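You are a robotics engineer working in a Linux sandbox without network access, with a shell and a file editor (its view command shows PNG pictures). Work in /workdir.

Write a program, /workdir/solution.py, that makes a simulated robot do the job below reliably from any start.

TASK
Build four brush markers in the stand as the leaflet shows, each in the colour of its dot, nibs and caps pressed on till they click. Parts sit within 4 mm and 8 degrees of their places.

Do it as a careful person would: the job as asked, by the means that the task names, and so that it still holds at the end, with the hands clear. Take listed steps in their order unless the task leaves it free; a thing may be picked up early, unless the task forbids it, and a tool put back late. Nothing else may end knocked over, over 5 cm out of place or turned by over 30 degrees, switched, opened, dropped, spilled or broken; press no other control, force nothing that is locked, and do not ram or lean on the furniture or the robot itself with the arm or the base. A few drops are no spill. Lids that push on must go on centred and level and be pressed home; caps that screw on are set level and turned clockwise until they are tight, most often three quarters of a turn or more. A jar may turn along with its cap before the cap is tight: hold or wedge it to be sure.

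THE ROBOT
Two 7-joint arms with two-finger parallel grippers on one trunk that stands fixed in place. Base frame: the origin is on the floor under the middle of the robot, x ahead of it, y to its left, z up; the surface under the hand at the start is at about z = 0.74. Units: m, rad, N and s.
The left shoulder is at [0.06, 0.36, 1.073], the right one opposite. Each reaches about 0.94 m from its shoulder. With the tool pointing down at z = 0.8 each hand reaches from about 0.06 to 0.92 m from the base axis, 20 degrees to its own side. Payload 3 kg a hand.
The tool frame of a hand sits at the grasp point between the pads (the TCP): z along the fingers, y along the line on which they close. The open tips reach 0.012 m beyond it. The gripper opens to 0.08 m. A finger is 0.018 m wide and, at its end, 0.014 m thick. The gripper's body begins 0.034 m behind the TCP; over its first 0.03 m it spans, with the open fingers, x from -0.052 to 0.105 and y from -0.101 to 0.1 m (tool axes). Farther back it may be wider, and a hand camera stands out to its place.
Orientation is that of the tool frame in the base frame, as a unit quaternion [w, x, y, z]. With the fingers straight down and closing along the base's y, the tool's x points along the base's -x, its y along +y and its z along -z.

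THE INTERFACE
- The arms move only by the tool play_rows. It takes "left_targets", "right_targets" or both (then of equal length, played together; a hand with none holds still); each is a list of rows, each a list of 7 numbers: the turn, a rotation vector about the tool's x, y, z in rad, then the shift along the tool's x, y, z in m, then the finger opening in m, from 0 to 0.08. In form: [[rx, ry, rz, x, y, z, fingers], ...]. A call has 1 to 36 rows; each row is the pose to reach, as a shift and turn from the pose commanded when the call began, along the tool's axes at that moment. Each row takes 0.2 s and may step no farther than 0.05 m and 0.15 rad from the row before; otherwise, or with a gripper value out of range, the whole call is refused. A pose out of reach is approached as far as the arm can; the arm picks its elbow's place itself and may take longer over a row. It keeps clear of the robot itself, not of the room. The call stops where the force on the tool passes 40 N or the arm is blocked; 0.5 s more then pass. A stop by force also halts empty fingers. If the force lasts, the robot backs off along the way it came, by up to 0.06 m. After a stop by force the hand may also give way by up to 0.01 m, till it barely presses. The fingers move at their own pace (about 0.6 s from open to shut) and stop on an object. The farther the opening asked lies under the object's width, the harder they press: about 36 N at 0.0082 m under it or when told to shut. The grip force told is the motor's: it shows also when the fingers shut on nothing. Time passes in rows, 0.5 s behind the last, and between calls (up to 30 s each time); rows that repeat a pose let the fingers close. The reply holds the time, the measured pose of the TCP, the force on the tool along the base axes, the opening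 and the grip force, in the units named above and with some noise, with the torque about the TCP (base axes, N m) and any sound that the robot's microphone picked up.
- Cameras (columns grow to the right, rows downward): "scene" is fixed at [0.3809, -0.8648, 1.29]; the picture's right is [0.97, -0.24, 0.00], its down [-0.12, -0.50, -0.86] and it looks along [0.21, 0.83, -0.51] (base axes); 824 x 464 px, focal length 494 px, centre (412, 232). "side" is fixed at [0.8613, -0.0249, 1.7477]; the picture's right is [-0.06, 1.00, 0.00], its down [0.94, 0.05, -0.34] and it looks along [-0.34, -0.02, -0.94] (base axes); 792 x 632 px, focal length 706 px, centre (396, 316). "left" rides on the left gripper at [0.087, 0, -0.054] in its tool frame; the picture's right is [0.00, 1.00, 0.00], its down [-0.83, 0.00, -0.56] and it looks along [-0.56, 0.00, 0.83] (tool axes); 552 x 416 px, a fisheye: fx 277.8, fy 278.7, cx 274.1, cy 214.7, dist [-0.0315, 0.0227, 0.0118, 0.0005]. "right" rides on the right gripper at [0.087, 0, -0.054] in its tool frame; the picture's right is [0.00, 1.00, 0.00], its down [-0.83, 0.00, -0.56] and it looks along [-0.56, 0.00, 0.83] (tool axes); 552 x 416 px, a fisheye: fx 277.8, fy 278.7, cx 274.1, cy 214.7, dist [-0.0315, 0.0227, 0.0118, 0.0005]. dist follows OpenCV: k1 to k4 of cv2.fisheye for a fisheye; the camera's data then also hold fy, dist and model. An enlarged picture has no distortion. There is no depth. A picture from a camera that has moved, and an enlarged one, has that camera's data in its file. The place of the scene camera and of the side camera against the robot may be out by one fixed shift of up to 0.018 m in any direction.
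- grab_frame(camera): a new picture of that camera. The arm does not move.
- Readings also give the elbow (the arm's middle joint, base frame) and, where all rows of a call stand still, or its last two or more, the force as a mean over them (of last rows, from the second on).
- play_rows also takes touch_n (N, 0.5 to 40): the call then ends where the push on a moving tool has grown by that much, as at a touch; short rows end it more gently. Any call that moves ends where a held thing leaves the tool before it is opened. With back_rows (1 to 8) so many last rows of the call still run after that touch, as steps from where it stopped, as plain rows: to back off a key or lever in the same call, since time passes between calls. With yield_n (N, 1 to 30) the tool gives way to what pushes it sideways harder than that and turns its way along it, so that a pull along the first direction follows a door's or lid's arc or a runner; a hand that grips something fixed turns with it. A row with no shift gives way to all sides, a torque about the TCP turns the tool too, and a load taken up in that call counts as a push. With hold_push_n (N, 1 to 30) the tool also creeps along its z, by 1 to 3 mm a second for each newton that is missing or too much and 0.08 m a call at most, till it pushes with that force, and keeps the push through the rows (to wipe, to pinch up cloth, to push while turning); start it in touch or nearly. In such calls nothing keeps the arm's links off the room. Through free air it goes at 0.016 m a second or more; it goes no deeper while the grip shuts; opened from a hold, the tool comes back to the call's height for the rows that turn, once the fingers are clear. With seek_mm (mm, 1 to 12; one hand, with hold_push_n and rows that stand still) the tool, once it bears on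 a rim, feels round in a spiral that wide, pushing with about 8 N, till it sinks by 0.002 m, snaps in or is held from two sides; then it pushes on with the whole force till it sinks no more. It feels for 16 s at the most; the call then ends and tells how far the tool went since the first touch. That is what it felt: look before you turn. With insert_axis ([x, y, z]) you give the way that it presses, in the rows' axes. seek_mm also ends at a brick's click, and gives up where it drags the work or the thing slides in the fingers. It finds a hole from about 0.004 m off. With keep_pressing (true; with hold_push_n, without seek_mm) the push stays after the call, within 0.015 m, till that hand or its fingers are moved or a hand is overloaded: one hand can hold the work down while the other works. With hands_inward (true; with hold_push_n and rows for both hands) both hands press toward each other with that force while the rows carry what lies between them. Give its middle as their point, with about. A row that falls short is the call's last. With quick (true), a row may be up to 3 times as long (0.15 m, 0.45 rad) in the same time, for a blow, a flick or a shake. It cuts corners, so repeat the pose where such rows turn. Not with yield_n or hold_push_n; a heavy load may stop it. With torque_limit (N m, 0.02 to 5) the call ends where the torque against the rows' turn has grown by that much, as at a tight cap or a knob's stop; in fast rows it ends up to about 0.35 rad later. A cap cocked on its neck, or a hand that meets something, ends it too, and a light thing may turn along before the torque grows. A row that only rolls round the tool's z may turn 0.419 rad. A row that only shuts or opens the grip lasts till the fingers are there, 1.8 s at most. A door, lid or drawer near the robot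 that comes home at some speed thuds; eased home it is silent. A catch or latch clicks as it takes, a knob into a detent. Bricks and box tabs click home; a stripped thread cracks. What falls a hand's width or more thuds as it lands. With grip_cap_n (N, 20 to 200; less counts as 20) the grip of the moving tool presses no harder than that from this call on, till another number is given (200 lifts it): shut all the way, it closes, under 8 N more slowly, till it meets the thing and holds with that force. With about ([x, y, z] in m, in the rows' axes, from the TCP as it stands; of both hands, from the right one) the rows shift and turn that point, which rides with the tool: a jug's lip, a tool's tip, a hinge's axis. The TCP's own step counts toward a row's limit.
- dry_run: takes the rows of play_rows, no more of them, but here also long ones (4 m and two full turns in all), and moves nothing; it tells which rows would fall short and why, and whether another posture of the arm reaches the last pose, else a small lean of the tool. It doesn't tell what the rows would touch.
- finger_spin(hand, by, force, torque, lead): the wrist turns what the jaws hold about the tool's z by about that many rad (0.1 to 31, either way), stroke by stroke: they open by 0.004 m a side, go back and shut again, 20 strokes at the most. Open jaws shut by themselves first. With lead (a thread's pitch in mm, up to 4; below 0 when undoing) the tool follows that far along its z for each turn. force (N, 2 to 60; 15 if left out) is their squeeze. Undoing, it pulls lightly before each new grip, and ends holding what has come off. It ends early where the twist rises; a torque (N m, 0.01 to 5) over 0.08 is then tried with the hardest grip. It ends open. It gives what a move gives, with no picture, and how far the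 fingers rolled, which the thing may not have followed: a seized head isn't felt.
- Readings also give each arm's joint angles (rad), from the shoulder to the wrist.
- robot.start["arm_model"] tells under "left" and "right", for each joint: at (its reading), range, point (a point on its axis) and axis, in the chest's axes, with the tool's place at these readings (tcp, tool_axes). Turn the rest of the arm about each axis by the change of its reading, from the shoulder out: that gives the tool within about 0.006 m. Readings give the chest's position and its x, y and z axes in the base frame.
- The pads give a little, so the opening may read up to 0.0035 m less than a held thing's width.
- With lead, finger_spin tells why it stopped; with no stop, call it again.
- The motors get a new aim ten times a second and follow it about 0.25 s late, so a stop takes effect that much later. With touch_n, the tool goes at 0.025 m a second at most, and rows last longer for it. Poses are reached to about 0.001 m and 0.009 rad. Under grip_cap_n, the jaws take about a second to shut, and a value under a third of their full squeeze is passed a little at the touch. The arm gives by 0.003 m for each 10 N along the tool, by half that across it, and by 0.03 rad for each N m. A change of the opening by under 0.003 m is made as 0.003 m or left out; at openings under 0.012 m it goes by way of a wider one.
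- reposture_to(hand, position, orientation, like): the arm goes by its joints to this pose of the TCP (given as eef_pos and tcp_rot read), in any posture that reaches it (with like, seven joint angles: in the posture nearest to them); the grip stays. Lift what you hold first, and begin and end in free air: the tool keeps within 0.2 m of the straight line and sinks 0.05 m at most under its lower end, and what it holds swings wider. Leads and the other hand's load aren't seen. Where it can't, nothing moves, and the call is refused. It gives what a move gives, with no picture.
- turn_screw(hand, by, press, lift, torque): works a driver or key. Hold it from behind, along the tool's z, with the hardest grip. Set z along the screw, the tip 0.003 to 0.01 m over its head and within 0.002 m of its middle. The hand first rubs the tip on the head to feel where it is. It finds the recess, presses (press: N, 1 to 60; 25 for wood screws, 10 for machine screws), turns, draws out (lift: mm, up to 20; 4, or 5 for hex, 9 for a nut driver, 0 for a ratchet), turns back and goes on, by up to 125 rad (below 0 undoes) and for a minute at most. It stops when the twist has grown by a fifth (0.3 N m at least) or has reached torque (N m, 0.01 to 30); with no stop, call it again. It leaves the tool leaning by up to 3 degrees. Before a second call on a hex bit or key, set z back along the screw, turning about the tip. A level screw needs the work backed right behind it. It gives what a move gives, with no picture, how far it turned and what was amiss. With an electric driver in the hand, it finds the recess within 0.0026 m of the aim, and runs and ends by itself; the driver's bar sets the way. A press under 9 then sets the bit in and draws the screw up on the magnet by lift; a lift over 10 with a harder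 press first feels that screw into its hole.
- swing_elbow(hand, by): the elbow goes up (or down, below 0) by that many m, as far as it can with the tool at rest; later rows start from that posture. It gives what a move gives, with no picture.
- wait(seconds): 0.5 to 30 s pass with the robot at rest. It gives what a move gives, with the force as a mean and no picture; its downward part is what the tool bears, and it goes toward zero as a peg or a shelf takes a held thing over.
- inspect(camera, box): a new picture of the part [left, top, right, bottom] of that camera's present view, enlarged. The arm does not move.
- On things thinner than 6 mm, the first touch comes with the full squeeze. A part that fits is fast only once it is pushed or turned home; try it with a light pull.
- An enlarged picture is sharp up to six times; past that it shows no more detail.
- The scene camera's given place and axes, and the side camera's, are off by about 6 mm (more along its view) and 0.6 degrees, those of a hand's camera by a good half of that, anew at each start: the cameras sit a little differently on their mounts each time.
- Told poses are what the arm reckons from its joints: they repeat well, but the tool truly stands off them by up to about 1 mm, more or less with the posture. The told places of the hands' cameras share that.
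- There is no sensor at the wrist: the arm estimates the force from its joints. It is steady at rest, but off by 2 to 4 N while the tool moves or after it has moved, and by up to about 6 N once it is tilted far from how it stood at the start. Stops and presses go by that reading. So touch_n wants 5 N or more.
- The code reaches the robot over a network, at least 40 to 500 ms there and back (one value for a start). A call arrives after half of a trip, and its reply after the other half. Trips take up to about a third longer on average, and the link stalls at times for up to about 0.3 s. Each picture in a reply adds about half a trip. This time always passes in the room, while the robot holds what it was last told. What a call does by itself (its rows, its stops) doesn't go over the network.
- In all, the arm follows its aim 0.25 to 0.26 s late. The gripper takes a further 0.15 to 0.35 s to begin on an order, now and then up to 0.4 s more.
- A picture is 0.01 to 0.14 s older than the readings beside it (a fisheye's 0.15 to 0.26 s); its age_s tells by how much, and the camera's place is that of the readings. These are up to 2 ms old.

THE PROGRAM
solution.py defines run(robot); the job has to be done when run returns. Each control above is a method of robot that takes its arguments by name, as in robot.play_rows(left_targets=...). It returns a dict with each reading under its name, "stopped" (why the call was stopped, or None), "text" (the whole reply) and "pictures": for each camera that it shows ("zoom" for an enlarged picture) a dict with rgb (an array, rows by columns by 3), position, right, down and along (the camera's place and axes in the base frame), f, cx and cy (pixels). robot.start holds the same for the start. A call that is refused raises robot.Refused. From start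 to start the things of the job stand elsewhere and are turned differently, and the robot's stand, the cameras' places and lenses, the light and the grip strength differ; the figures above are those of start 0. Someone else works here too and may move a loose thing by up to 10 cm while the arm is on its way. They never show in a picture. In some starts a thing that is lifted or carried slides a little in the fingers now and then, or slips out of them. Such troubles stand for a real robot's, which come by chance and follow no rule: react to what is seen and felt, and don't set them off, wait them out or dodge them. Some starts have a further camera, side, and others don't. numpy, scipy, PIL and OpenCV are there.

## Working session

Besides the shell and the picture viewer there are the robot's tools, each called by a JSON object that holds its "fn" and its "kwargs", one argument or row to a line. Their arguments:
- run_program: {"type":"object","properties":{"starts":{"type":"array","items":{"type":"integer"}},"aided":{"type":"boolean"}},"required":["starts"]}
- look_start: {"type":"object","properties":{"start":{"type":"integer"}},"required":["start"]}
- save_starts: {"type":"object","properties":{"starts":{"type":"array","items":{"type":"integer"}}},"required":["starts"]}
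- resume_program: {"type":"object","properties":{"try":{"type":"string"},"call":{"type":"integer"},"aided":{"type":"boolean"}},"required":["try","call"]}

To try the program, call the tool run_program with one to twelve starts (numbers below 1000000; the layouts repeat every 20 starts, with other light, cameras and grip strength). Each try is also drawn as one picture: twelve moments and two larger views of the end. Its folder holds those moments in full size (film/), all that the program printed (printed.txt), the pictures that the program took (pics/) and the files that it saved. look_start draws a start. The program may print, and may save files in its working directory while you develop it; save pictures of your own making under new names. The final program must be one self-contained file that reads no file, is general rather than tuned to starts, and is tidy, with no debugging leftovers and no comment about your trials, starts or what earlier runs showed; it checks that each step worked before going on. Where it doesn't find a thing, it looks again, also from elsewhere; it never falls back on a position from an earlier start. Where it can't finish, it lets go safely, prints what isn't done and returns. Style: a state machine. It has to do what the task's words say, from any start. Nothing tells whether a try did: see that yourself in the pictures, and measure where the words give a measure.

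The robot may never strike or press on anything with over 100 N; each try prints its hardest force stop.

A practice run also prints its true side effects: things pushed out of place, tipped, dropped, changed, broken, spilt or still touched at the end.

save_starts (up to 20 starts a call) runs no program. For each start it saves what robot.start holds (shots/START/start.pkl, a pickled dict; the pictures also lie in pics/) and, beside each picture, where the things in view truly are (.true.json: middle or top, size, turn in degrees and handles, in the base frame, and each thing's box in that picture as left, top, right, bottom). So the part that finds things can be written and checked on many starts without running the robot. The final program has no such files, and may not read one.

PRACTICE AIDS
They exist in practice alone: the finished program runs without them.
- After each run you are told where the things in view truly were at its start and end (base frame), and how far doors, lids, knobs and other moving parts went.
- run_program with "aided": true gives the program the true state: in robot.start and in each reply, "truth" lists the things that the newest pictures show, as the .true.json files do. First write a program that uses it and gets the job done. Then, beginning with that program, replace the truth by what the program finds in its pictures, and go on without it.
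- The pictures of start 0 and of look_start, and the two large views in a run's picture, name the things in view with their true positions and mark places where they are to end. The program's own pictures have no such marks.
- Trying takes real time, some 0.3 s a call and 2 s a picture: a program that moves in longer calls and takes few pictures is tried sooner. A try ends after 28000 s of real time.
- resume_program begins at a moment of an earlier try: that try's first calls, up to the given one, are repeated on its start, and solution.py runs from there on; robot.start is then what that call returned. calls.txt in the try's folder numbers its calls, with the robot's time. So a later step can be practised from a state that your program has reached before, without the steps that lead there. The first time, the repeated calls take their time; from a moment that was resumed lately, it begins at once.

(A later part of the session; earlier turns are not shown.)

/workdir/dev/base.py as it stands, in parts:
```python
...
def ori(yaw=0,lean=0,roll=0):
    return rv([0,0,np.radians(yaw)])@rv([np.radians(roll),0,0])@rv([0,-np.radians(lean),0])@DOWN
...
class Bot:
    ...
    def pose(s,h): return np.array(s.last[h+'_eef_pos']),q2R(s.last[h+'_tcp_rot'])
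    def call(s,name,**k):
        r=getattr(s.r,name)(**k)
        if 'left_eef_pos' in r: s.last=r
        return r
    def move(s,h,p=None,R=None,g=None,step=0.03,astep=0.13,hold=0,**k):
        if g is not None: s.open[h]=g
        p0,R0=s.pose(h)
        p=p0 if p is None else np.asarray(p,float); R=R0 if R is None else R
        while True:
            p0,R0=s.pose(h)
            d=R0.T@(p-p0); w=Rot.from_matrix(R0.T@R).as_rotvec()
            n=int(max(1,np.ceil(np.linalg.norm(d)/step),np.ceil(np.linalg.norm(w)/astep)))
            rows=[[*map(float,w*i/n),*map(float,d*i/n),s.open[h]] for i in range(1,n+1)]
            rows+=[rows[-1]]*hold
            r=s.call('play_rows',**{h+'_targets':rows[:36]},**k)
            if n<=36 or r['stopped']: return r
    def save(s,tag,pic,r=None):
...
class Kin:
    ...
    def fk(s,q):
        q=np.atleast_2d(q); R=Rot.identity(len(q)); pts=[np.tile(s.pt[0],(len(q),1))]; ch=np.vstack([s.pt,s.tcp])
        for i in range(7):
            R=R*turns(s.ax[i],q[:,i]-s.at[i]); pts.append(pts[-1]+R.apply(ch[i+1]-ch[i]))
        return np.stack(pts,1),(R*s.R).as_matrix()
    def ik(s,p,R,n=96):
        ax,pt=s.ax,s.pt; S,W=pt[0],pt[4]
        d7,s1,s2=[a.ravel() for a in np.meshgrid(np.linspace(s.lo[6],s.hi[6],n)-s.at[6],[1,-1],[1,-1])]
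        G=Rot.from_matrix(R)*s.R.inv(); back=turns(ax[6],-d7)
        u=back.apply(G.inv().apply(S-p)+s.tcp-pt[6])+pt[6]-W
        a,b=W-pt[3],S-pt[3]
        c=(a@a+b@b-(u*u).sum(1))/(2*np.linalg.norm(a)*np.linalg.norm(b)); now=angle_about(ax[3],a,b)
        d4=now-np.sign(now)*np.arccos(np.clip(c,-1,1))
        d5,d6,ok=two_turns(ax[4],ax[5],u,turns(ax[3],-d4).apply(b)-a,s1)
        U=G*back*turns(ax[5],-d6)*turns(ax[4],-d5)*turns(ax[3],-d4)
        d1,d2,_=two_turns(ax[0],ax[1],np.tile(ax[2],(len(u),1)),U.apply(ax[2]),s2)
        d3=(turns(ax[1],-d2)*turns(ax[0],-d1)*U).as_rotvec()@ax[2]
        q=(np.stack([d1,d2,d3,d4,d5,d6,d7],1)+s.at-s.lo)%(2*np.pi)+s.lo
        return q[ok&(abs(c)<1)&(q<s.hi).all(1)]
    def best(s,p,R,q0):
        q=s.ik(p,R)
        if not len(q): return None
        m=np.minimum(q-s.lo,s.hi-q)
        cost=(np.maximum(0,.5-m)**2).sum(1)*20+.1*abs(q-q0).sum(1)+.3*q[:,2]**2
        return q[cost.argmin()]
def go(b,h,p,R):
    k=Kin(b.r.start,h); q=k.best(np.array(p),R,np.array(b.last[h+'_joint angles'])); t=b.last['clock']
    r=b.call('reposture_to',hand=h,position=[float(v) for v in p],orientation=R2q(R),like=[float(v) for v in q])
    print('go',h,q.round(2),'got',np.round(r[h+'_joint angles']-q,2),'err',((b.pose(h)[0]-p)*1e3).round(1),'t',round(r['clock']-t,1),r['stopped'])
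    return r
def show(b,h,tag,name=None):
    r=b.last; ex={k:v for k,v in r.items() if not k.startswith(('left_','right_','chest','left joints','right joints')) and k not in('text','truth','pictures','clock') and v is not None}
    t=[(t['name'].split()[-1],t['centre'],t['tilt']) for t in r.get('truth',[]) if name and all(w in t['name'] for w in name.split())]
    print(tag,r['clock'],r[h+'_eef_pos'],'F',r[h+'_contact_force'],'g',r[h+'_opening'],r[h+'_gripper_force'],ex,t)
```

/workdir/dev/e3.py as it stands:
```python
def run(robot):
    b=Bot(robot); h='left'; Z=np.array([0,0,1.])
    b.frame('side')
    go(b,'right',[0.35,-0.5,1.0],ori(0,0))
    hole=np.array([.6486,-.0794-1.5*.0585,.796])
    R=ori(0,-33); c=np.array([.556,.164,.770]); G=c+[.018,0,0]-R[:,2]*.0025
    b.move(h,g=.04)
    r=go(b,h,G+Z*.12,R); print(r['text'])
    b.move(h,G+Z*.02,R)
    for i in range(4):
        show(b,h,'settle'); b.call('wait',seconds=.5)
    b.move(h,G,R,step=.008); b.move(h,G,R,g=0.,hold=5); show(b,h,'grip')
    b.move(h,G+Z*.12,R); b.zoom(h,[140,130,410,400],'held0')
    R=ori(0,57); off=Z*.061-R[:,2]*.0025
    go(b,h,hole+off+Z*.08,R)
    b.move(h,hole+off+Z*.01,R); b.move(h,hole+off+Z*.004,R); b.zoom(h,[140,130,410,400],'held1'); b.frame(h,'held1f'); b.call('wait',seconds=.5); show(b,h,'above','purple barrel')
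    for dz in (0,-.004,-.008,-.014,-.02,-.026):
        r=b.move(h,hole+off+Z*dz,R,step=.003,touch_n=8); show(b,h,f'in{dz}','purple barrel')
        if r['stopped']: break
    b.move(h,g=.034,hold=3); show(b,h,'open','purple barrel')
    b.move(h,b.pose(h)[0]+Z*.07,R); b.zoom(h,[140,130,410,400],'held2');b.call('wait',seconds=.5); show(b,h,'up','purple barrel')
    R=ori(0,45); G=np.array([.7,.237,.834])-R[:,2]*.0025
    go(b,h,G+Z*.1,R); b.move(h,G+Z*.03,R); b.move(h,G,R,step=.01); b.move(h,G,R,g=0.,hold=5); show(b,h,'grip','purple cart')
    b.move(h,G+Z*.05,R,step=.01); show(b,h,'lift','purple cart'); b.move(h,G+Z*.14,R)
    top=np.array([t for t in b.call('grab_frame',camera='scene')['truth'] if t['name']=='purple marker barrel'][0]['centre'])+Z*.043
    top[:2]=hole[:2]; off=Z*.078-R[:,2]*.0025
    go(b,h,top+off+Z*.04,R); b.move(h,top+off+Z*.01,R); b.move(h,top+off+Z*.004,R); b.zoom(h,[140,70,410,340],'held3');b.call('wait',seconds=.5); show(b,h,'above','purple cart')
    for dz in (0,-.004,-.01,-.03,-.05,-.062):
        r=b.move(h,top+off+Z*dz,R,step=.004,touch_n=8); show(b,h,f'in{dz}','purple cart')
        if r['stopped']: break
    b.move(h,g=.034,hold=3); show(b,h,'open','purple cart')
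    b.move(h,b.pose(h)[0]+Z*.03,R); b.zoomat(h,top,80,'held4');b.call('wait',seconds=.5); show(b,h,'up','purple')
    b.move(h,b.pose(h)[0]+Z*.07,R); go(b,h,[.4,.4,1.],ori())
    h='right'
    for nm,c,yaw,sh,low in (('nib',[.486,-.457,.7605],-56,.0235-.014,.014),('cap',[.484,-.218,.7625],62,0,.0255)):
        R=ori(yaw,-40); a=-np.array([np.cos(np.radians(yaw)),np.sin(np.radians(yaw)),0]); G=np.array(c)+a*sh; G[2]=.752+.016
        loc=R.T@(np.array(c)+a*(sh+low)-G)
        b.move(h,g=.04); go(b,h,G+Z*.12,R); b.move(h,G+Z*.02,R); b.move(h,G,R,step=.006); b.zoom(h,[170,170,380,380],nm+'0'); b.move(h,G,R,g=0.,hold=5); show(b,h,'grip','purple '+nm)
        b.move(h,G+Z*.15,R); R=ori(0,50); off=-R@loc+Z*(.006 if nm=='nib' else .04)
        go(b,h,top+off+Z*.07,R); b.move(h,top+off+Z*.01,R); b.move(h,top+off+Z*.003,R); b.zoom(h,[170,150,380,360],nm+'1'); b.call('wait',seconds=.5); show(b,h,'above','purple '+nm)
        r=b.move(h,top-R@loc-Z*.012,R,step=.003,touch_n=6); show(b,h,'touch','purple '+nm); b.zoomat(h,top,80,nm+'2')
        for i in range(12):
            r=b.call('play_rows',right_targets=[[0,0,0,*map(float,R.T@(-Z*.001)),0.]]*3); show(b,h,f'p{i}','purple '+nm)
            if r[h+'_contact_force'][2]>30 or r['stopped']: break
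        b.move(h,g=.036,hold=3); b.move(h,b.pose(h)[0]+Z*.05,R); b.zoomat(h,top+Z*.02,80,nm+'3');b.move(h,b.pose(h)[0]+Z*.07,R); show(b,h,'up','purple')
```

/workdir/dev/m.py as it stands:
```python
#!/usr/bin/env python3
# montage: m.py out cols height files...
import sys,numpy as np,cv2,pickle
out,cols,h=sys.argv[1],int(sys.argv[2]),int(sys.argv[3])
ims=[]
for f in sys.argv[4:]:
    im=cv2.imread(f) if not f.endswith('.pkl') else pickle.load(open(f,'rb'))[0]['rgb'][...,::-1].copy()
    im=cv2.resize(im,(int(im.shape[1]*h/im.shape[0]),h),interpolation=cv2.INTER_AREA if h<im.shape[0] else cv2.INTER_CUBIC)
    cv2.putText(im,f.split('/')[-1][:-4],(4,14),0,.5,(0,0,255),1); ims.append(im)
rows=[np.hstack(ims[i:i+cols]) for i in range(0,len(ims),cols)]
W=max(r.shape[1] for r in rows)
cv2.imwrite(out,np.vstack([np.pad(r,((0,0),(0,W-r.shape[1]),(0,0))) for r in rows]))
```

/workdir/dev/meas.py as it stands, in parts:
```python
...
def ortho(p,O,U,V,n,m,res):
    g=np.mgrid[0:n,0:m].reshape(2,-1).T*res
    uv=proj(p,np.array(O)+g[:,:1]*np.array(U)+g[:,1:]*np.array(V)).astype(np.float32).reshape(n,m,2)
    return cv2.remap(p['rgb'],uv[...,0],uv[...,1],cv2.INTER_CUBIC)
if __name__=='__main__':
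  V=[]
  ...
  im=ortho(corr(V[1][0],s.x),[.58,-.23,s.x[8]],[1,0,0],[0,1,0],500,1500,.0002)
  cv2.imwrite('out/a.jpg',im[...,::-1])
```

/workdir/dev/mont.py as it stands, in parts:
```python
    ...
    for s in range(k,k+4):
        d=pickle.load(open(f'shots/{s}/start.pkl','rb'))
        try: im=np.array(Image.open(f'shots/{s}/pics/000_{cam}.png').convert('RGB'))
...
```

View /workdir/out/b.jpg

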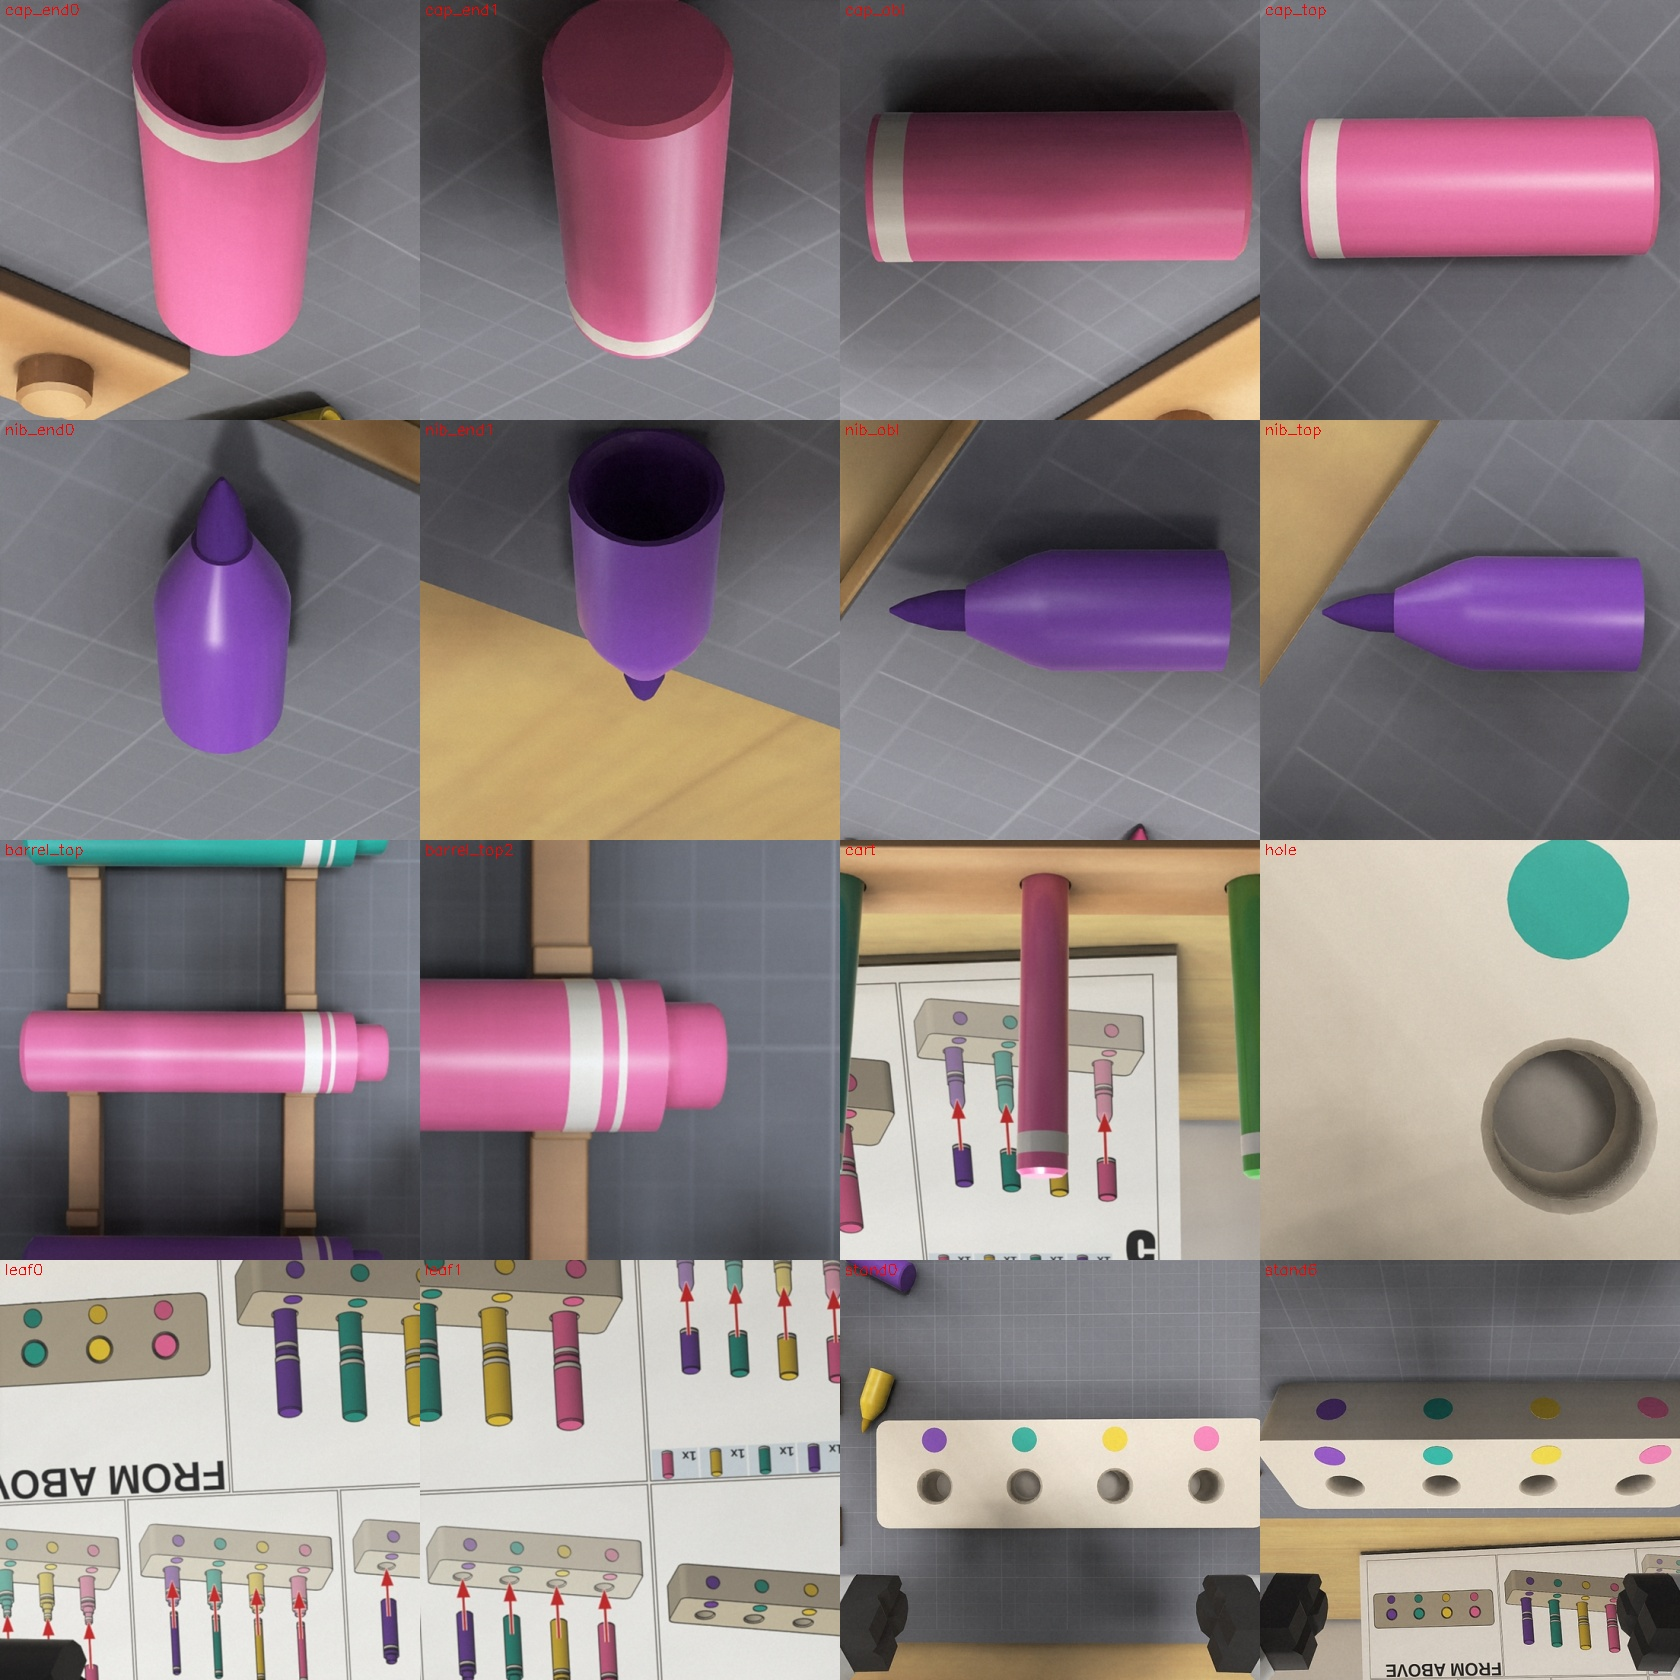

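```bash
cd /workdir
python3 - <<'E'
s=open('dev/base.py').read()
s=s.replace("u=back.apply(G.inv()","u=back.inv().apply(G.inv()")
s=s.replace("s.n=0\n","s.n=0; s.cmd={h:s.pose(h) for h in s.open}\n")
s=s.replace("""        p0,R0=s.pose(h)
        p=p0""","""        p0,R0=s.cmd[h]
        p=p0""").replace("""            p0,R0=s.pose(h)
            d=""","""            p0,R0=s.cmd[h]
            d=""").replace("""            if n<=36 or""","""            s.cmd[h]=(p,R) if n<=36 and not r['stopped'] else s.pose(h)
            if n<=36 or""").replace("    print('go'","    b.cmd[h]=(np.array(p),R)\n    print('go'")
s=s.replace("{k:v for k,v in r.items() if not k.startswith(('left_',","{k:str(v)[:70] for k,v in r.items() if not k.startswith(('stopped in','left_',").replace("r[h+'_eef_pos'],'F'","r[h+'_eef_pos'],((b.pose(h)[0]-b.cmd[h][0])*1e3).round(1),'F'")
open('dev/base.py','w').write(s)
s=open('dev/e3.py').read()
s=s.replace("G=c+[.018,0,0]","G=c+[.007,0,0]").replace("off=Z*.061","off=Z*.050").replace("range(4):","range(2):").replace("(0,-.004,-.008,-.014,-.02,-.026)","(0,-.004,-.008,-.016)").replace("; print(r['text'])","")
s=s.replace("r=b.call('play_rows',right_targets=[[0,0,0,*map(float,R.T@(-Z*.001)),0.]]*3)","r=b.move(h,b.cmd[h][0]-Z*.001,hold=2)").replace("off=Z*.078","off=Z*.078")
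open('dev/e3.py','w').write(s)
import sys; sys.path.insert(0,'dev')
from base import *
d=pickle.load(open('shots/0/start.pkl','rb'))
for h in ('left','right'):
    k=Kin(d,h); t=time.time(); q=k.ik(np.array([.6,0,.85]),ori(0,50)); print(time.time()-t,len(q)); P,R=k.fk(q); print(abs(P[:,-1]-[.6,0,.85]).max(),abs(R-ori(0,50)).max(),k.best(np.array([.6,0,.85]),ori(0,50),k.at))
E
cat dev/base.py dev/e3.py > solution.py; echo "    print(' '*3000)" >> solution.py
```

```text
0.00315093994140625 207
7.936132609207286e-05 1.3643655426692086e-15 [ 1.63372961  1.08639049 -0.85656181  1.90339201  1.76752535 -0.0895301
 -0.51423095]
0.003008604049682617 207
0.00010622139641136563 1.2751744303688705e-15 [ 1.63580422  1.08801083 -0.85920381  1.90476053  1.76993948 -0.08737731
 -0.51423095]
```

{"fn": "run_program", "kwargs": {
  "starts": [0],
  "aided": true
}}

```text
start 0: the program ran to its end; ended at 166 s after 109 calls; force stops 0; side effects: none; picture: runs/005_start0/film.png
truly, at the start (base frame, m): pink marker barrel middle [0.556, 0.219, 0.77], turned 90.0 degrees; pink ink cartridge middle [0.7, 0.149, 0.8], turned 90.0 degrees; yellow marker barrel middle [0.556, 0.109, 0.77], turned 90.0 degrees; yellow ink cartridge middle [0.7, 0.281, 0.8], turned 90.0 degrees; teal marker barrel middle [0.556, 0.274, 0.77], turned 90.0 degrees; teal ink cartridge middle [0.7, 0.105, 0.8], turned 90.0 degrees; purple marker barrel middle [0.556, 0.164, 0.77], turned 90.0 degrees; purple ink cartridge middle [0.7, 0.237, 0.8], turned 90.0 degrees; pink brush nib middle [0.55, -0.397, 0.76], turned 137.0 degrees; pink marker cap middle [0.516, -0.291, 0.763], turned -47.0 degrees; yellow brush nib middle [0.587, -0.224, 0.761], turned -109.0 degrees;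 yellow marker cap middle [0.643, -0.406, 0.763], turned 1.0 degrees; teal brush nib middle [0.766, -0.348, 0.761], turned 100.0 degrees; teal marker cap middle [0.767, -0.401, 0.762], turned 34.0 degrees; purple brush nib middle [0.486, -0.457, 0.76], turned -146.0 degrees; purple marker cap middle [0.484, -0.218, 0.763], turned 152.0 degrees
truly, at the end (base frame, m): pink marker barrel middle [0.556, 0.219, 0.77], turned 90.0 degrees; pink ink cartridge middle [0.7, 0.149, 0.8], turned 90.0 degrees; yellow marker barrel middle [0.556, 0.109, 0.77], turned 90.0 degrees; yellow ink cartridge middle [0.7, 0.281, 0.8], turned 90.0 degrees; teal marker barrel middle [0.556, 0.274, 0.77], turned 90.0 degrees; teal ink cartridge middle [0.7, 0.105, 0.8], turned 90.0 degrees; purple marker barrel middle [0.648, -0.167, 0.803], turned 103.0 degrees; purple ink cartridge middle [0.648, -0.168, 0.816], turned 95.0 degrees; pink brush nib middle [0.549, -0.397, 0.76], turned 138.0 degrees; pink marker cap middle [0.516, -0.291, 0.763], turned -47.0 degrees; yellow brush nib middle [0.587, -0.224, 0.761], turned -109.0 degrees; yellow marker cap middle [0.643, -0.406, 0.763], turned 1.0 degrees; teal brush nib middle [0.766, -0.348, 0.761], turned 100.0 degrees; teal marker cap middle [0.767, -0.401, 0.762], turned 34.0 degrees; purple brush nib middle [0.648, -0.167, 0.862], turned -173.0 degrees; purple marker cap middle [0.648, -0.167, 0.864], turned 160.0 degrees
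```

```bash
cd /workdir; R=$(ls -d runs/* | tail -1); grep -v '^right_\|^left_\|^chest\|^   ' $R/printed.txt | cut -c1-300; rm out/b.jpg; dev/m.py out/b.jpg 5 300 $(ls $R/held*.pkl $R/nib?.pkl $R/cap?.pkl)
```

```text
go right [ 0.65 -1.22 -1.05  2.77 -0.97  1.42  0.33] got [-0.02  0.03  0.01  0.    0.02 -0.02 -0.01] err [ 0.  -0.4 -0.4] t 3.0 None
go left [0.22 0.53 0.11 1.77 0.12 1.4  0.27] got [-0.02  0.    0.02 -0.   -0.01  0.    0.01] err [-0.2 -0.9 -0.5] t 1.8 None
settle 7.6 [0.5647, 0.1643, 0.7919] [ 0.3  0.3 -0.2] F [-0.9, -1.6, -1.1] g 0.0401 0.1 {} []
settle 8.8 [0.5645, 0.1643, 0.7921] [0.1 0.3 0. ] F [-1.1, -1.9, -1.3] g 0.0401 0.0 {} []
grip 13.7 [0.5642, 0.1642, 0.7722] [-0.2  0.2  0.1] F [-0.2, -1.4, -0.2] g 0.0186 36.3 {} []
go left [ 1.48  0.99 -0.91  1.62 -0.55  0.22  1.59] got [ 0.    0.   -0.    0.01  0.03 -0.01 -0.02] err [-0.4  0.1  0.1] t 3.9 None
above 23.5 [0.6466, -0.1668, 0.8519] [0.1 0.4 0.5] F [0.7, 0.2, 0.6] g 0.0186 36.4 {} [('barrel', [0.648, -0.167, 0.843], 0)]
in0 24.6 [0.6466, -0.1668, 0.8478] [0.1 0.4 0.4] F [0.4, 0.2, 0.5] g 0.0186 35.8 {} [('barrel', [0.648, -0.167, 0.839], 0)]
in-0.004 25.8 [0.6465, -0.1668, 0.8431] [-0.   0.4 -0.3] F [-0.4, 0.9, 0.6] g 0.0186 36.8 {} [('barrel', [0.648, -0.167, 0.834], 0)]
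in-0.008 26.9 [0.6465, -0.1669, 0.8392] [-0.   0.3 -0.2] F [-0.1, 1.2, 0.9] g 0.0186 36.0 {} [('barrel', [0.648, -0.167, 0.83], 0)]
in-0.016 28.2 [0.6465, -0.1669, 0.8311] [-0.   0.3 -0.3] F [-0.5, 0.5, 1.1] g 0.0186 35.9 {} [('barrel', [0.648, -0.167, 0.822], 0)]
open 30.1 [0.6464, -0.1669, 0.8311] [-0.1  0.3 -0.3] F [-0.2, -0.3, 1.4] g 0.0336 0.0 {} [('barrel', [0.648, -0.167, 0.803], 0)]
up 32.9 [0.6459, -0.1673, 0.901] [-0.5 -0.4 -0.1] F [0.5, 0.2, 0.3] g 0.0336 0.1 {} [('barrel', [0.648, -0.167, 0.803], 0)]
go left [ 1.03  0.6  -0.72  1.96  2.03  0.01 -1.48] got [ 0.02  0.01 -0.02  0.01 -0.02  0.02  0.03] err [ 0.5  0.2 -0.1] t 5.0 None
grip 43.2 [0.6984, 0.237, 0.8355] [ 0.2  0.  -0.3] F [0.6, -0.7, 1.0] g 0.0089 36.4 {} [('cartridge', [0.7, 0.237, 0.8], 0)]
lift 45.1 [0.6983, 0.2374, 0.8855] [ 0.1  0.4 -0.3] F [1.0, 1.1, 1.3] g 0.0089 35.7 {} [('cartridge', [0.7, 0.237, 0.85], 0)]
go left [ 1.02  0.69 -0.31  1.54 -0.81  0.51  1.47] got [ 0.   -0.   -0.01  0.    0.01 -0.   -0.01] err [0.2 0.3 0.4] t 4.9 None
above 54.9 [0.6469, -0.1672, 0.9297] [ 0.1 -0.  -0.1] F [0.5, 0.6, 0.6] g 0.0089 36.0 {} [('cartridge', [0.648, -0.168, 0.894], 0)]
in0 56.0 [0.6469, -0.1672, 0.926] [ 0.1 -0.   0.2] F [0.0, -0.3, 1.1] g 0.0089 36.1 {} [('cartridge', [0.648, -0.168, 0.89], 0)]
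in-0.004 57.1 [0.6469, -0.1673, 0.9222] [ 0.1 -0.1  0.4] F [0.1, 0.2, 0.2] g 0.0089 35.6 {} [('cartridge', [0.648, -0.168, 0.886], 0)]
in-0.01 58.2 [0.6467, -0.1673, 0.9159] [-0.1 -0.1  0.1] F [0.2, -0.1, -0.8] g 0.0089 35.8 {} [('cartridge', [0.648, -0.168, 0.88], 0)]
in-0.03 60.2 [0.647, -0.1675, 0.8962] [ 0.2 -0.3  0.4] F [-0.9, 0.4, 1.1] g 0.0089 36.1 {} [('cartridge', [0.648, -0.168, 0.86], 0)]
in-0.05 62.1 [0.6467, -0.1673, 0.8761] [-0.1 -0.1  0.3] F [-0.2, 0.9, 0.9] g 0.0089 36.0 {} [('cartridge', [0.648, -0.168, 0.84], 0)]
in-0.062 63.6 [0.6468, -0.1672, 0.8639] [-0.  -0.   0.1] F [0.7, 0.3, 1.0] g 0.0089 35.8 {} [('cartridge', [0.648, -0.168, 0.828], 0)]
open 65.5 [0.6468, -0.1671, 0.8638] [-0.   0.1  0. ] F [-0.5, 0.2, 0.7] g 0.034 0.1 {} [('cartridge', [0.648, -0.167, 0.816], 0)]
up 68.3 [0.6466, -0.167, 0.8936] [-0.2  0.1 -0.2] F [-0.2, 0.4, 0.1] g 0.034 0.1 {} [('barrel', [0.648, -0.167, 0.803], 0), ('cartridge', [0.648, -0.167, 0.816], 0), ('nib', [0.486, -0.457, 0.76], 90), ('cap', [0.484, -0.218, 0.763], 90)]
go left [ 1.08 -1.24 -1.11  2.71 -1.02  1.45  0.69] got [-0.05  0.08  0.02  0.01  0.05 -0.07 -0.04] err [-0.1 -0.1  0. ] t 3.9 None
go right [-0.14  0.28 -0.23  2.21  0.45  1.3   0.33] got [ 0.02 -0.   -0.02  0.    0.01 -0.   -0.01] err [-0.4  0.3 -0.5] t 3.3 None
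grip 84.0 [0.4808, -0.4488, 0.7679] [ 0.1  0.3 -0.1] F [-0.3, 1.1, 1.4] g 0.0161 36.2 {} [('nib', [0.486, -0.457, 0.76], 90)]
go right [ 1.52  0.78 -1.07  2.07  2.35  0.08 -1.48] got [ 0.02  0.02 -0.02  0.01 -0.04  0.01  0.06] err [-0.1  0.5  0.3] t 5.0 None
above 94.6 [0.6414, -0.1674, 0.8692] [ 0.3 -0.2  0.2] F [-2.1, -1.4, -1.5] g 0.0161 36.3 {} [('nib', [0.649, -0.167, 0.879], 0)]
touch 97.1 [0.6414, -0.1673, 0.8526] [0. 0. 0.] F [-2.0, 0.8, 0.3] g 0.0161 36.0 {'stopped': 'stopped in row 8 (right hand): the force on the tool changed by as muc'} [('nib', [0.649, -0.167, 0.863], 0)]
p0 98.7 [0.6411, -0.167, 0.8525] [-0.3  0.3  0.9] F [-2.1, 0.9, 2.2] g 0.0161 35.9 {} [('nib', [0.649, -0.167, 0.863], 0)]
p1 100.0 [0.6409, -0.1669, 0.8524] [-0.5  0.4  1.8] F [-2.6, 0.7, 4.8] g 0.0161 36.3 {} [('nib', [0.649, -0.167, 0.863], 0)]
p2 101.3 [0.6407, -0.167, 0.8523] [-0.7  0.3  2.7] F [-2.5, 0.5, 7.2] g 0.0161 36.2 {} [('nib', [0.648, -0.167, 0.863], 0)]
p3 102.6 [0.6406, -0.167, 0.8522] [-0.8  0.3  3.6] F [-2.0, 0.6, 9.7] g 0.0161 36.0 {} [('nib', [0.648, -0.167, 0.863], 0)]
p4 104.0 [0.6406, -0.1669, 0.8522] [-0.8  0.4  4.6] F [-1.9, 0.5, 12.5] g 0.0161 35.8 {} [('nib', [0.648, -0.167, 0.863], 0)]
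p5 105.3 [0.6406, -0.1669, 0.8522] [-0.8  0.4  5.6] F [-1.8, 0.5, 15.0] g 0.0161 36.0 {} [('nib', [0.648, -0.167, 0.863], 0)]
p6 106.6 [0.6406, -0.1669, 0.8521] [-0.8  0.4  6.5] F [-1.8, 0.6, 17.5] g 0.0161 35.5 {} [('nib', [0.648, -0.167, 0.863], 0)]
p7 107.9 [0.6406, -0.1669, 0.8521] [-0.8  0.4  7.5] F [-1.8, 0.6, 20.3] g 0.0161 36.2 {} [('nib', [0.648, -0.167, 0.863], 0)]
p8 109.2 [0.6405, -0.1669, 0.8521] [-0.9  0.4  8.5] F [-1.7, 0.8, 23.0] g 0.0161 36.6 {} [('nib', [0.648, -0.167, 0.863], 1)]
p9 110.5 [0.6405, -0.167, 0.852] [-0.9  0.3  9.4] F [-1.6, 0.7, 25.6] g 0.0161 35.5 {} [('nib', [0.648, -0.167, 0.863], 1)]
p10 111.8 [0.6405, -0.167, 0.852] [-0.9  0.3 10.4] F [-1.5, 0.9, 28.3] g 0.0161 35.5 {} [('nib', [0.648, -0.167, 0.862], 1)]
p11 113.2 [0.6405, -0.167, 0.852] [-0.9  0.3 11.4] F [-1.5, 0.9, 28.3] g 0.0161 35.9 {} [('nib', [0.648, -0.167, 0.862], 1)]
up 118.6 [0.6389, -0.1669, 0.9726] [-1.1  0.3  0.9] F [-0.7, 1.3, -0.8] g 0.0361 0.0 {} [('barrel', [0.648, -0.167, 0.803], 0), ('cartridge', [0.648, -0.167, 0.816], 0), ('nib', [0.648, -0.167, 0.863], 0), ('cap', [0.484, -0.218, 0.763], 90)]
go right [ 1.    0.37 -0.55  2.16 -0.22  1.25 -0.51] got [-0.03 -0.01  0.04  0.   -0.01  0.    0.01] err [-0.3 -0.6  0.2] t 4.2 None
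grip 130.0 [0.4838, -0.2182, 0.768] [-0.2 -0.2  0. ] F [1.4, -0.3, 1.8] g 0.0199 36.0 {} [('cap', [0.484, -0.218, 0.763], 90)]
go right [ 1.47  0.6  -1.01  2.05  2.26 -0.06 -1.54] got [ 0.03  0.02 -0.03  0.03 -0.1   0.02  0.12] err [-0.2  0.1  0.2] t 4.2 None
above 139.7 [0.6432, -0.1675, 0.9144] [ 0.1 -0.4 -0.1] F [-2.2, -1.0, -0.7] g 0.0199 35.6 {} [('cap', [0.649, -0.167, 0.914], 0)]
touch 144.2 [0.6431, -0.1671, 0.866] [0. 0. 0.] F [-1.0, 0.8, 0.7] g 0.0199 36.5 {'stopped': 'stopped in row 19 (right hand): the force on the tool changed by as mu'} [('cap', [0.648, -0.167, 0.866], 0)]
p0 145.8 [0.6429, -0.1671, 0.8659] [-0.2  0.   0.9] F [-0.9, 0.7, 1.9] g 0.0199 35.9 {} [('cap', [0.648, -0.167, 0.866], 0)]
p1 147.2 [0.6428, -0.1672, 0.8658] [-0.3 -0.1  1.8] F [-0.9, 0.8, 4.2] g 0.0199 36.3 {} [('cap', [0.648, -0.167, 0.866], 0)]
p2 148.5 [0.6428, -0.1675, 0.8656] [-0.3 -0.4  2.6] F [-1.0, 0.9, 6.7] g 0.0199 35.9 {} [('cap', [0.648, -0.167, 0.866], 0)]
p3 149.8 [0.6429, -0.1677, 0.8654] [-0.2 -0.6  3.4] F [-1.3, 0.9, 9.5] g 0.0199 35.5 {} [('cap', [0.648, -0.168, 0.866], 0)]
p4 151.1 [0.6431, -0.1672, 0.8652] [ 0.  -0.1  4.2] F [-0.9, 0.5, 12.4] g 0.0199 35.8 {} [('cap', [0.648, -0.167, 0.865], 0)]
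p5 152.4 [0.6431, -0.1678, 0.8644] [ 0.  -0.7  4.4] F [-0.9, 0.8, 12.6] g 0.0199 36.0 {'heard': 'snap'} [('cap', [0.648, -0.168, 0.864], 0)]
p6 153.7 [0.6431, -0.1678, 0.8644] [ 0.  -0.7  5.4] F [-0.9, 0.8, 12.7] g 0.0199 36.3 {} [('cap', [0.648, -0.168, 0.864], 0)]
p7 155.0 [0.6426, -0.1679, 0.8642] [-0.5 -0.8  6.2] F [-0.9, 0.5, 16.8] g 0.0199 35.4 {} [('cap', [0.648, -0.168, 0.864], 0)]
p8 156.3 [0.6426, -0.1678, 0.8642] [-0.5 -0.7  7.2] F [-0.9, 0.6, 16.9] g 0.0199 35.8 {} [('cap', [0.648, -0.168, 0.864], 0)]
p9 157.7 [0.6426, -0.1676, 0.8634] [-0.5 -0.5  7.4] F [-0.9, 0.2, 17.9] g 0.0199 35.8 {'heard': 'snap'} [('cap', [0.648, -0.167, 0.863], 0)]
p10 159.0 [0.6424, -0.168, 0.8633] [-0.7 -0.9  8.3] F [-0.8, 0.7, 20.2] g 0.0199 35.7 {} [('cap', [0.648, -0.168, 0.863], 0)]
p11 160.3 [0.6425, -0.1677, 0.8633] [-0.6 -0.6  9.3] F [-1.0, 0.2, 22.9] g 0.0199 35.7 {} [('cap', [0.648, -0.168, 0.863], 0)]
up 165.8 [0.641, -0.1677, 0.9838] [-0.5 -0.5  0.2] F [-1.3, 0.3, -1.6] g 0.0359 0.0 {} [('barrel', [0.648, -0.167, 0.803], 0), ('cartridge', [0.648, -0.168, 0.816], 0), ('nib', [0.648, -0.167, 0.862], 0), ('cap', [0.648, -0.167, 0.864], 0)]
```

View /workdir/out/b.jpg

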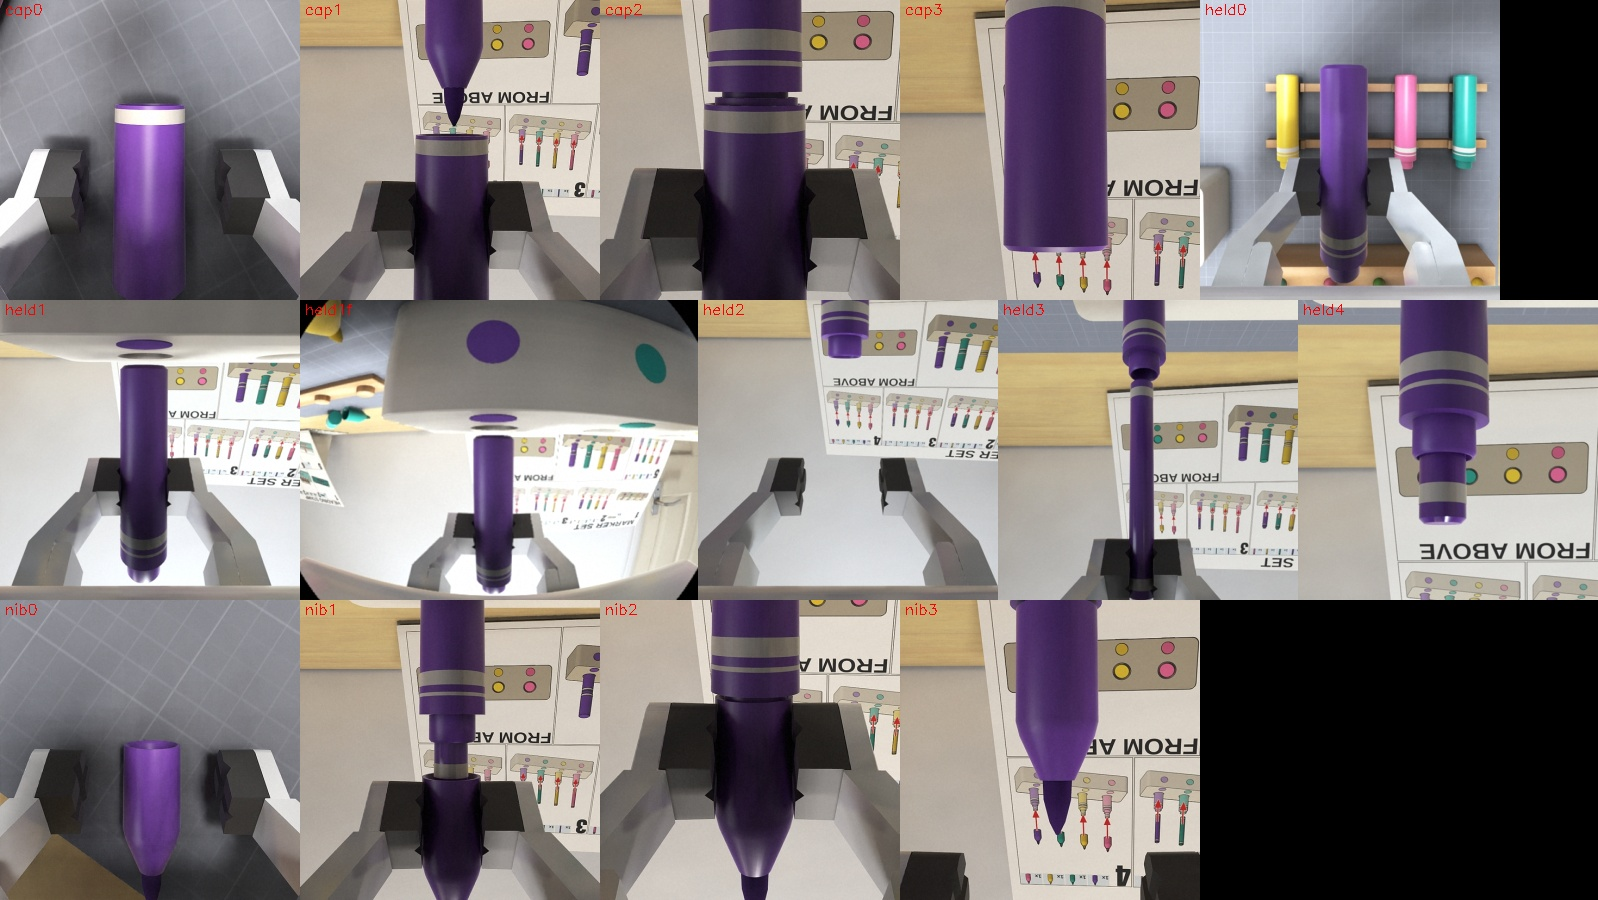

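```bash
cd /workdir; df -h . | tail -1
cat > dev/o1.py <<'E'
import sys,json; sys.path.insert(0,'dev')
from meas import *
def origin(s):
    import glob
    for f in glob.glob(f'shots/{s}/pics/*.true.json'):
        for t in json.load(open(f))['things']:
            if t['name']=='yellow ink cartridge': return np.array(t['centre'])-[.7,.281,.8]+[.648,-.08,.796]
if __name__=='__main__':
  ims=[]
  for s in (2,5,8,14,15,18):
    d=pickle.load(open(f'shots/{s}/start.pkl','rb')); O=origin(s)
    im=ortho(d['pictures']['side'],O+[-.28,-.8,-.056],[1,0,0],[0,1,0],380,650,.002).copy()
    for x in range(-2,5): cv2.putText(im,f'-{x/10}'[1:],(0,int((x/10+.28)/.002)+3),0,.35,(255,0,0)); im[int(round((x/10+.28)/.002)),::5]=(255,0,0)
    for y in range(-7,5): cv2.putText(im,f'{y/10}',(int((y/10+.8)/.002)-10,10),0,.35,(255,0,0)); im[::5,int(round((y/10+.8)/.002))]=(255,0,0)
    ims.append(im)
  cv2.imwrite('out/a.jpg',np.vstack([np.hstack(ims[i:i+2]) for i in (0,2,4)])[...,::-1])
E
python3 dev/o1.py
```

```text
/dev/vda        252G  1.6G   80G   2% /
```

View /workdir/out/a.jpg

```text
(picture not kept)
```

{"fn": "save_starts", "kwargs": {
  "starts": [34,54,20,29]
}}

```text
shots/34: start.pkl, pics/000_scene.true.json, pics/000_right.true.json, pics/000_left.true.json, pics/000_side.true.json
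shots/54: start.pkl, pics/000_scene.true.json, pics/000_right.true.json, pics/000_left.true.json, pics/000_side.true.json
shots/20: start.pkl, pics/000_scene.true.json, pics/000_right.true.json, pics/000_left.true.json, pics/000_side.true.json
shots/29: start.pkl, pics/000_scene.true.json, pics/000_right.true.json, pics/000_left.true.json, pics/000_side.true.json
```

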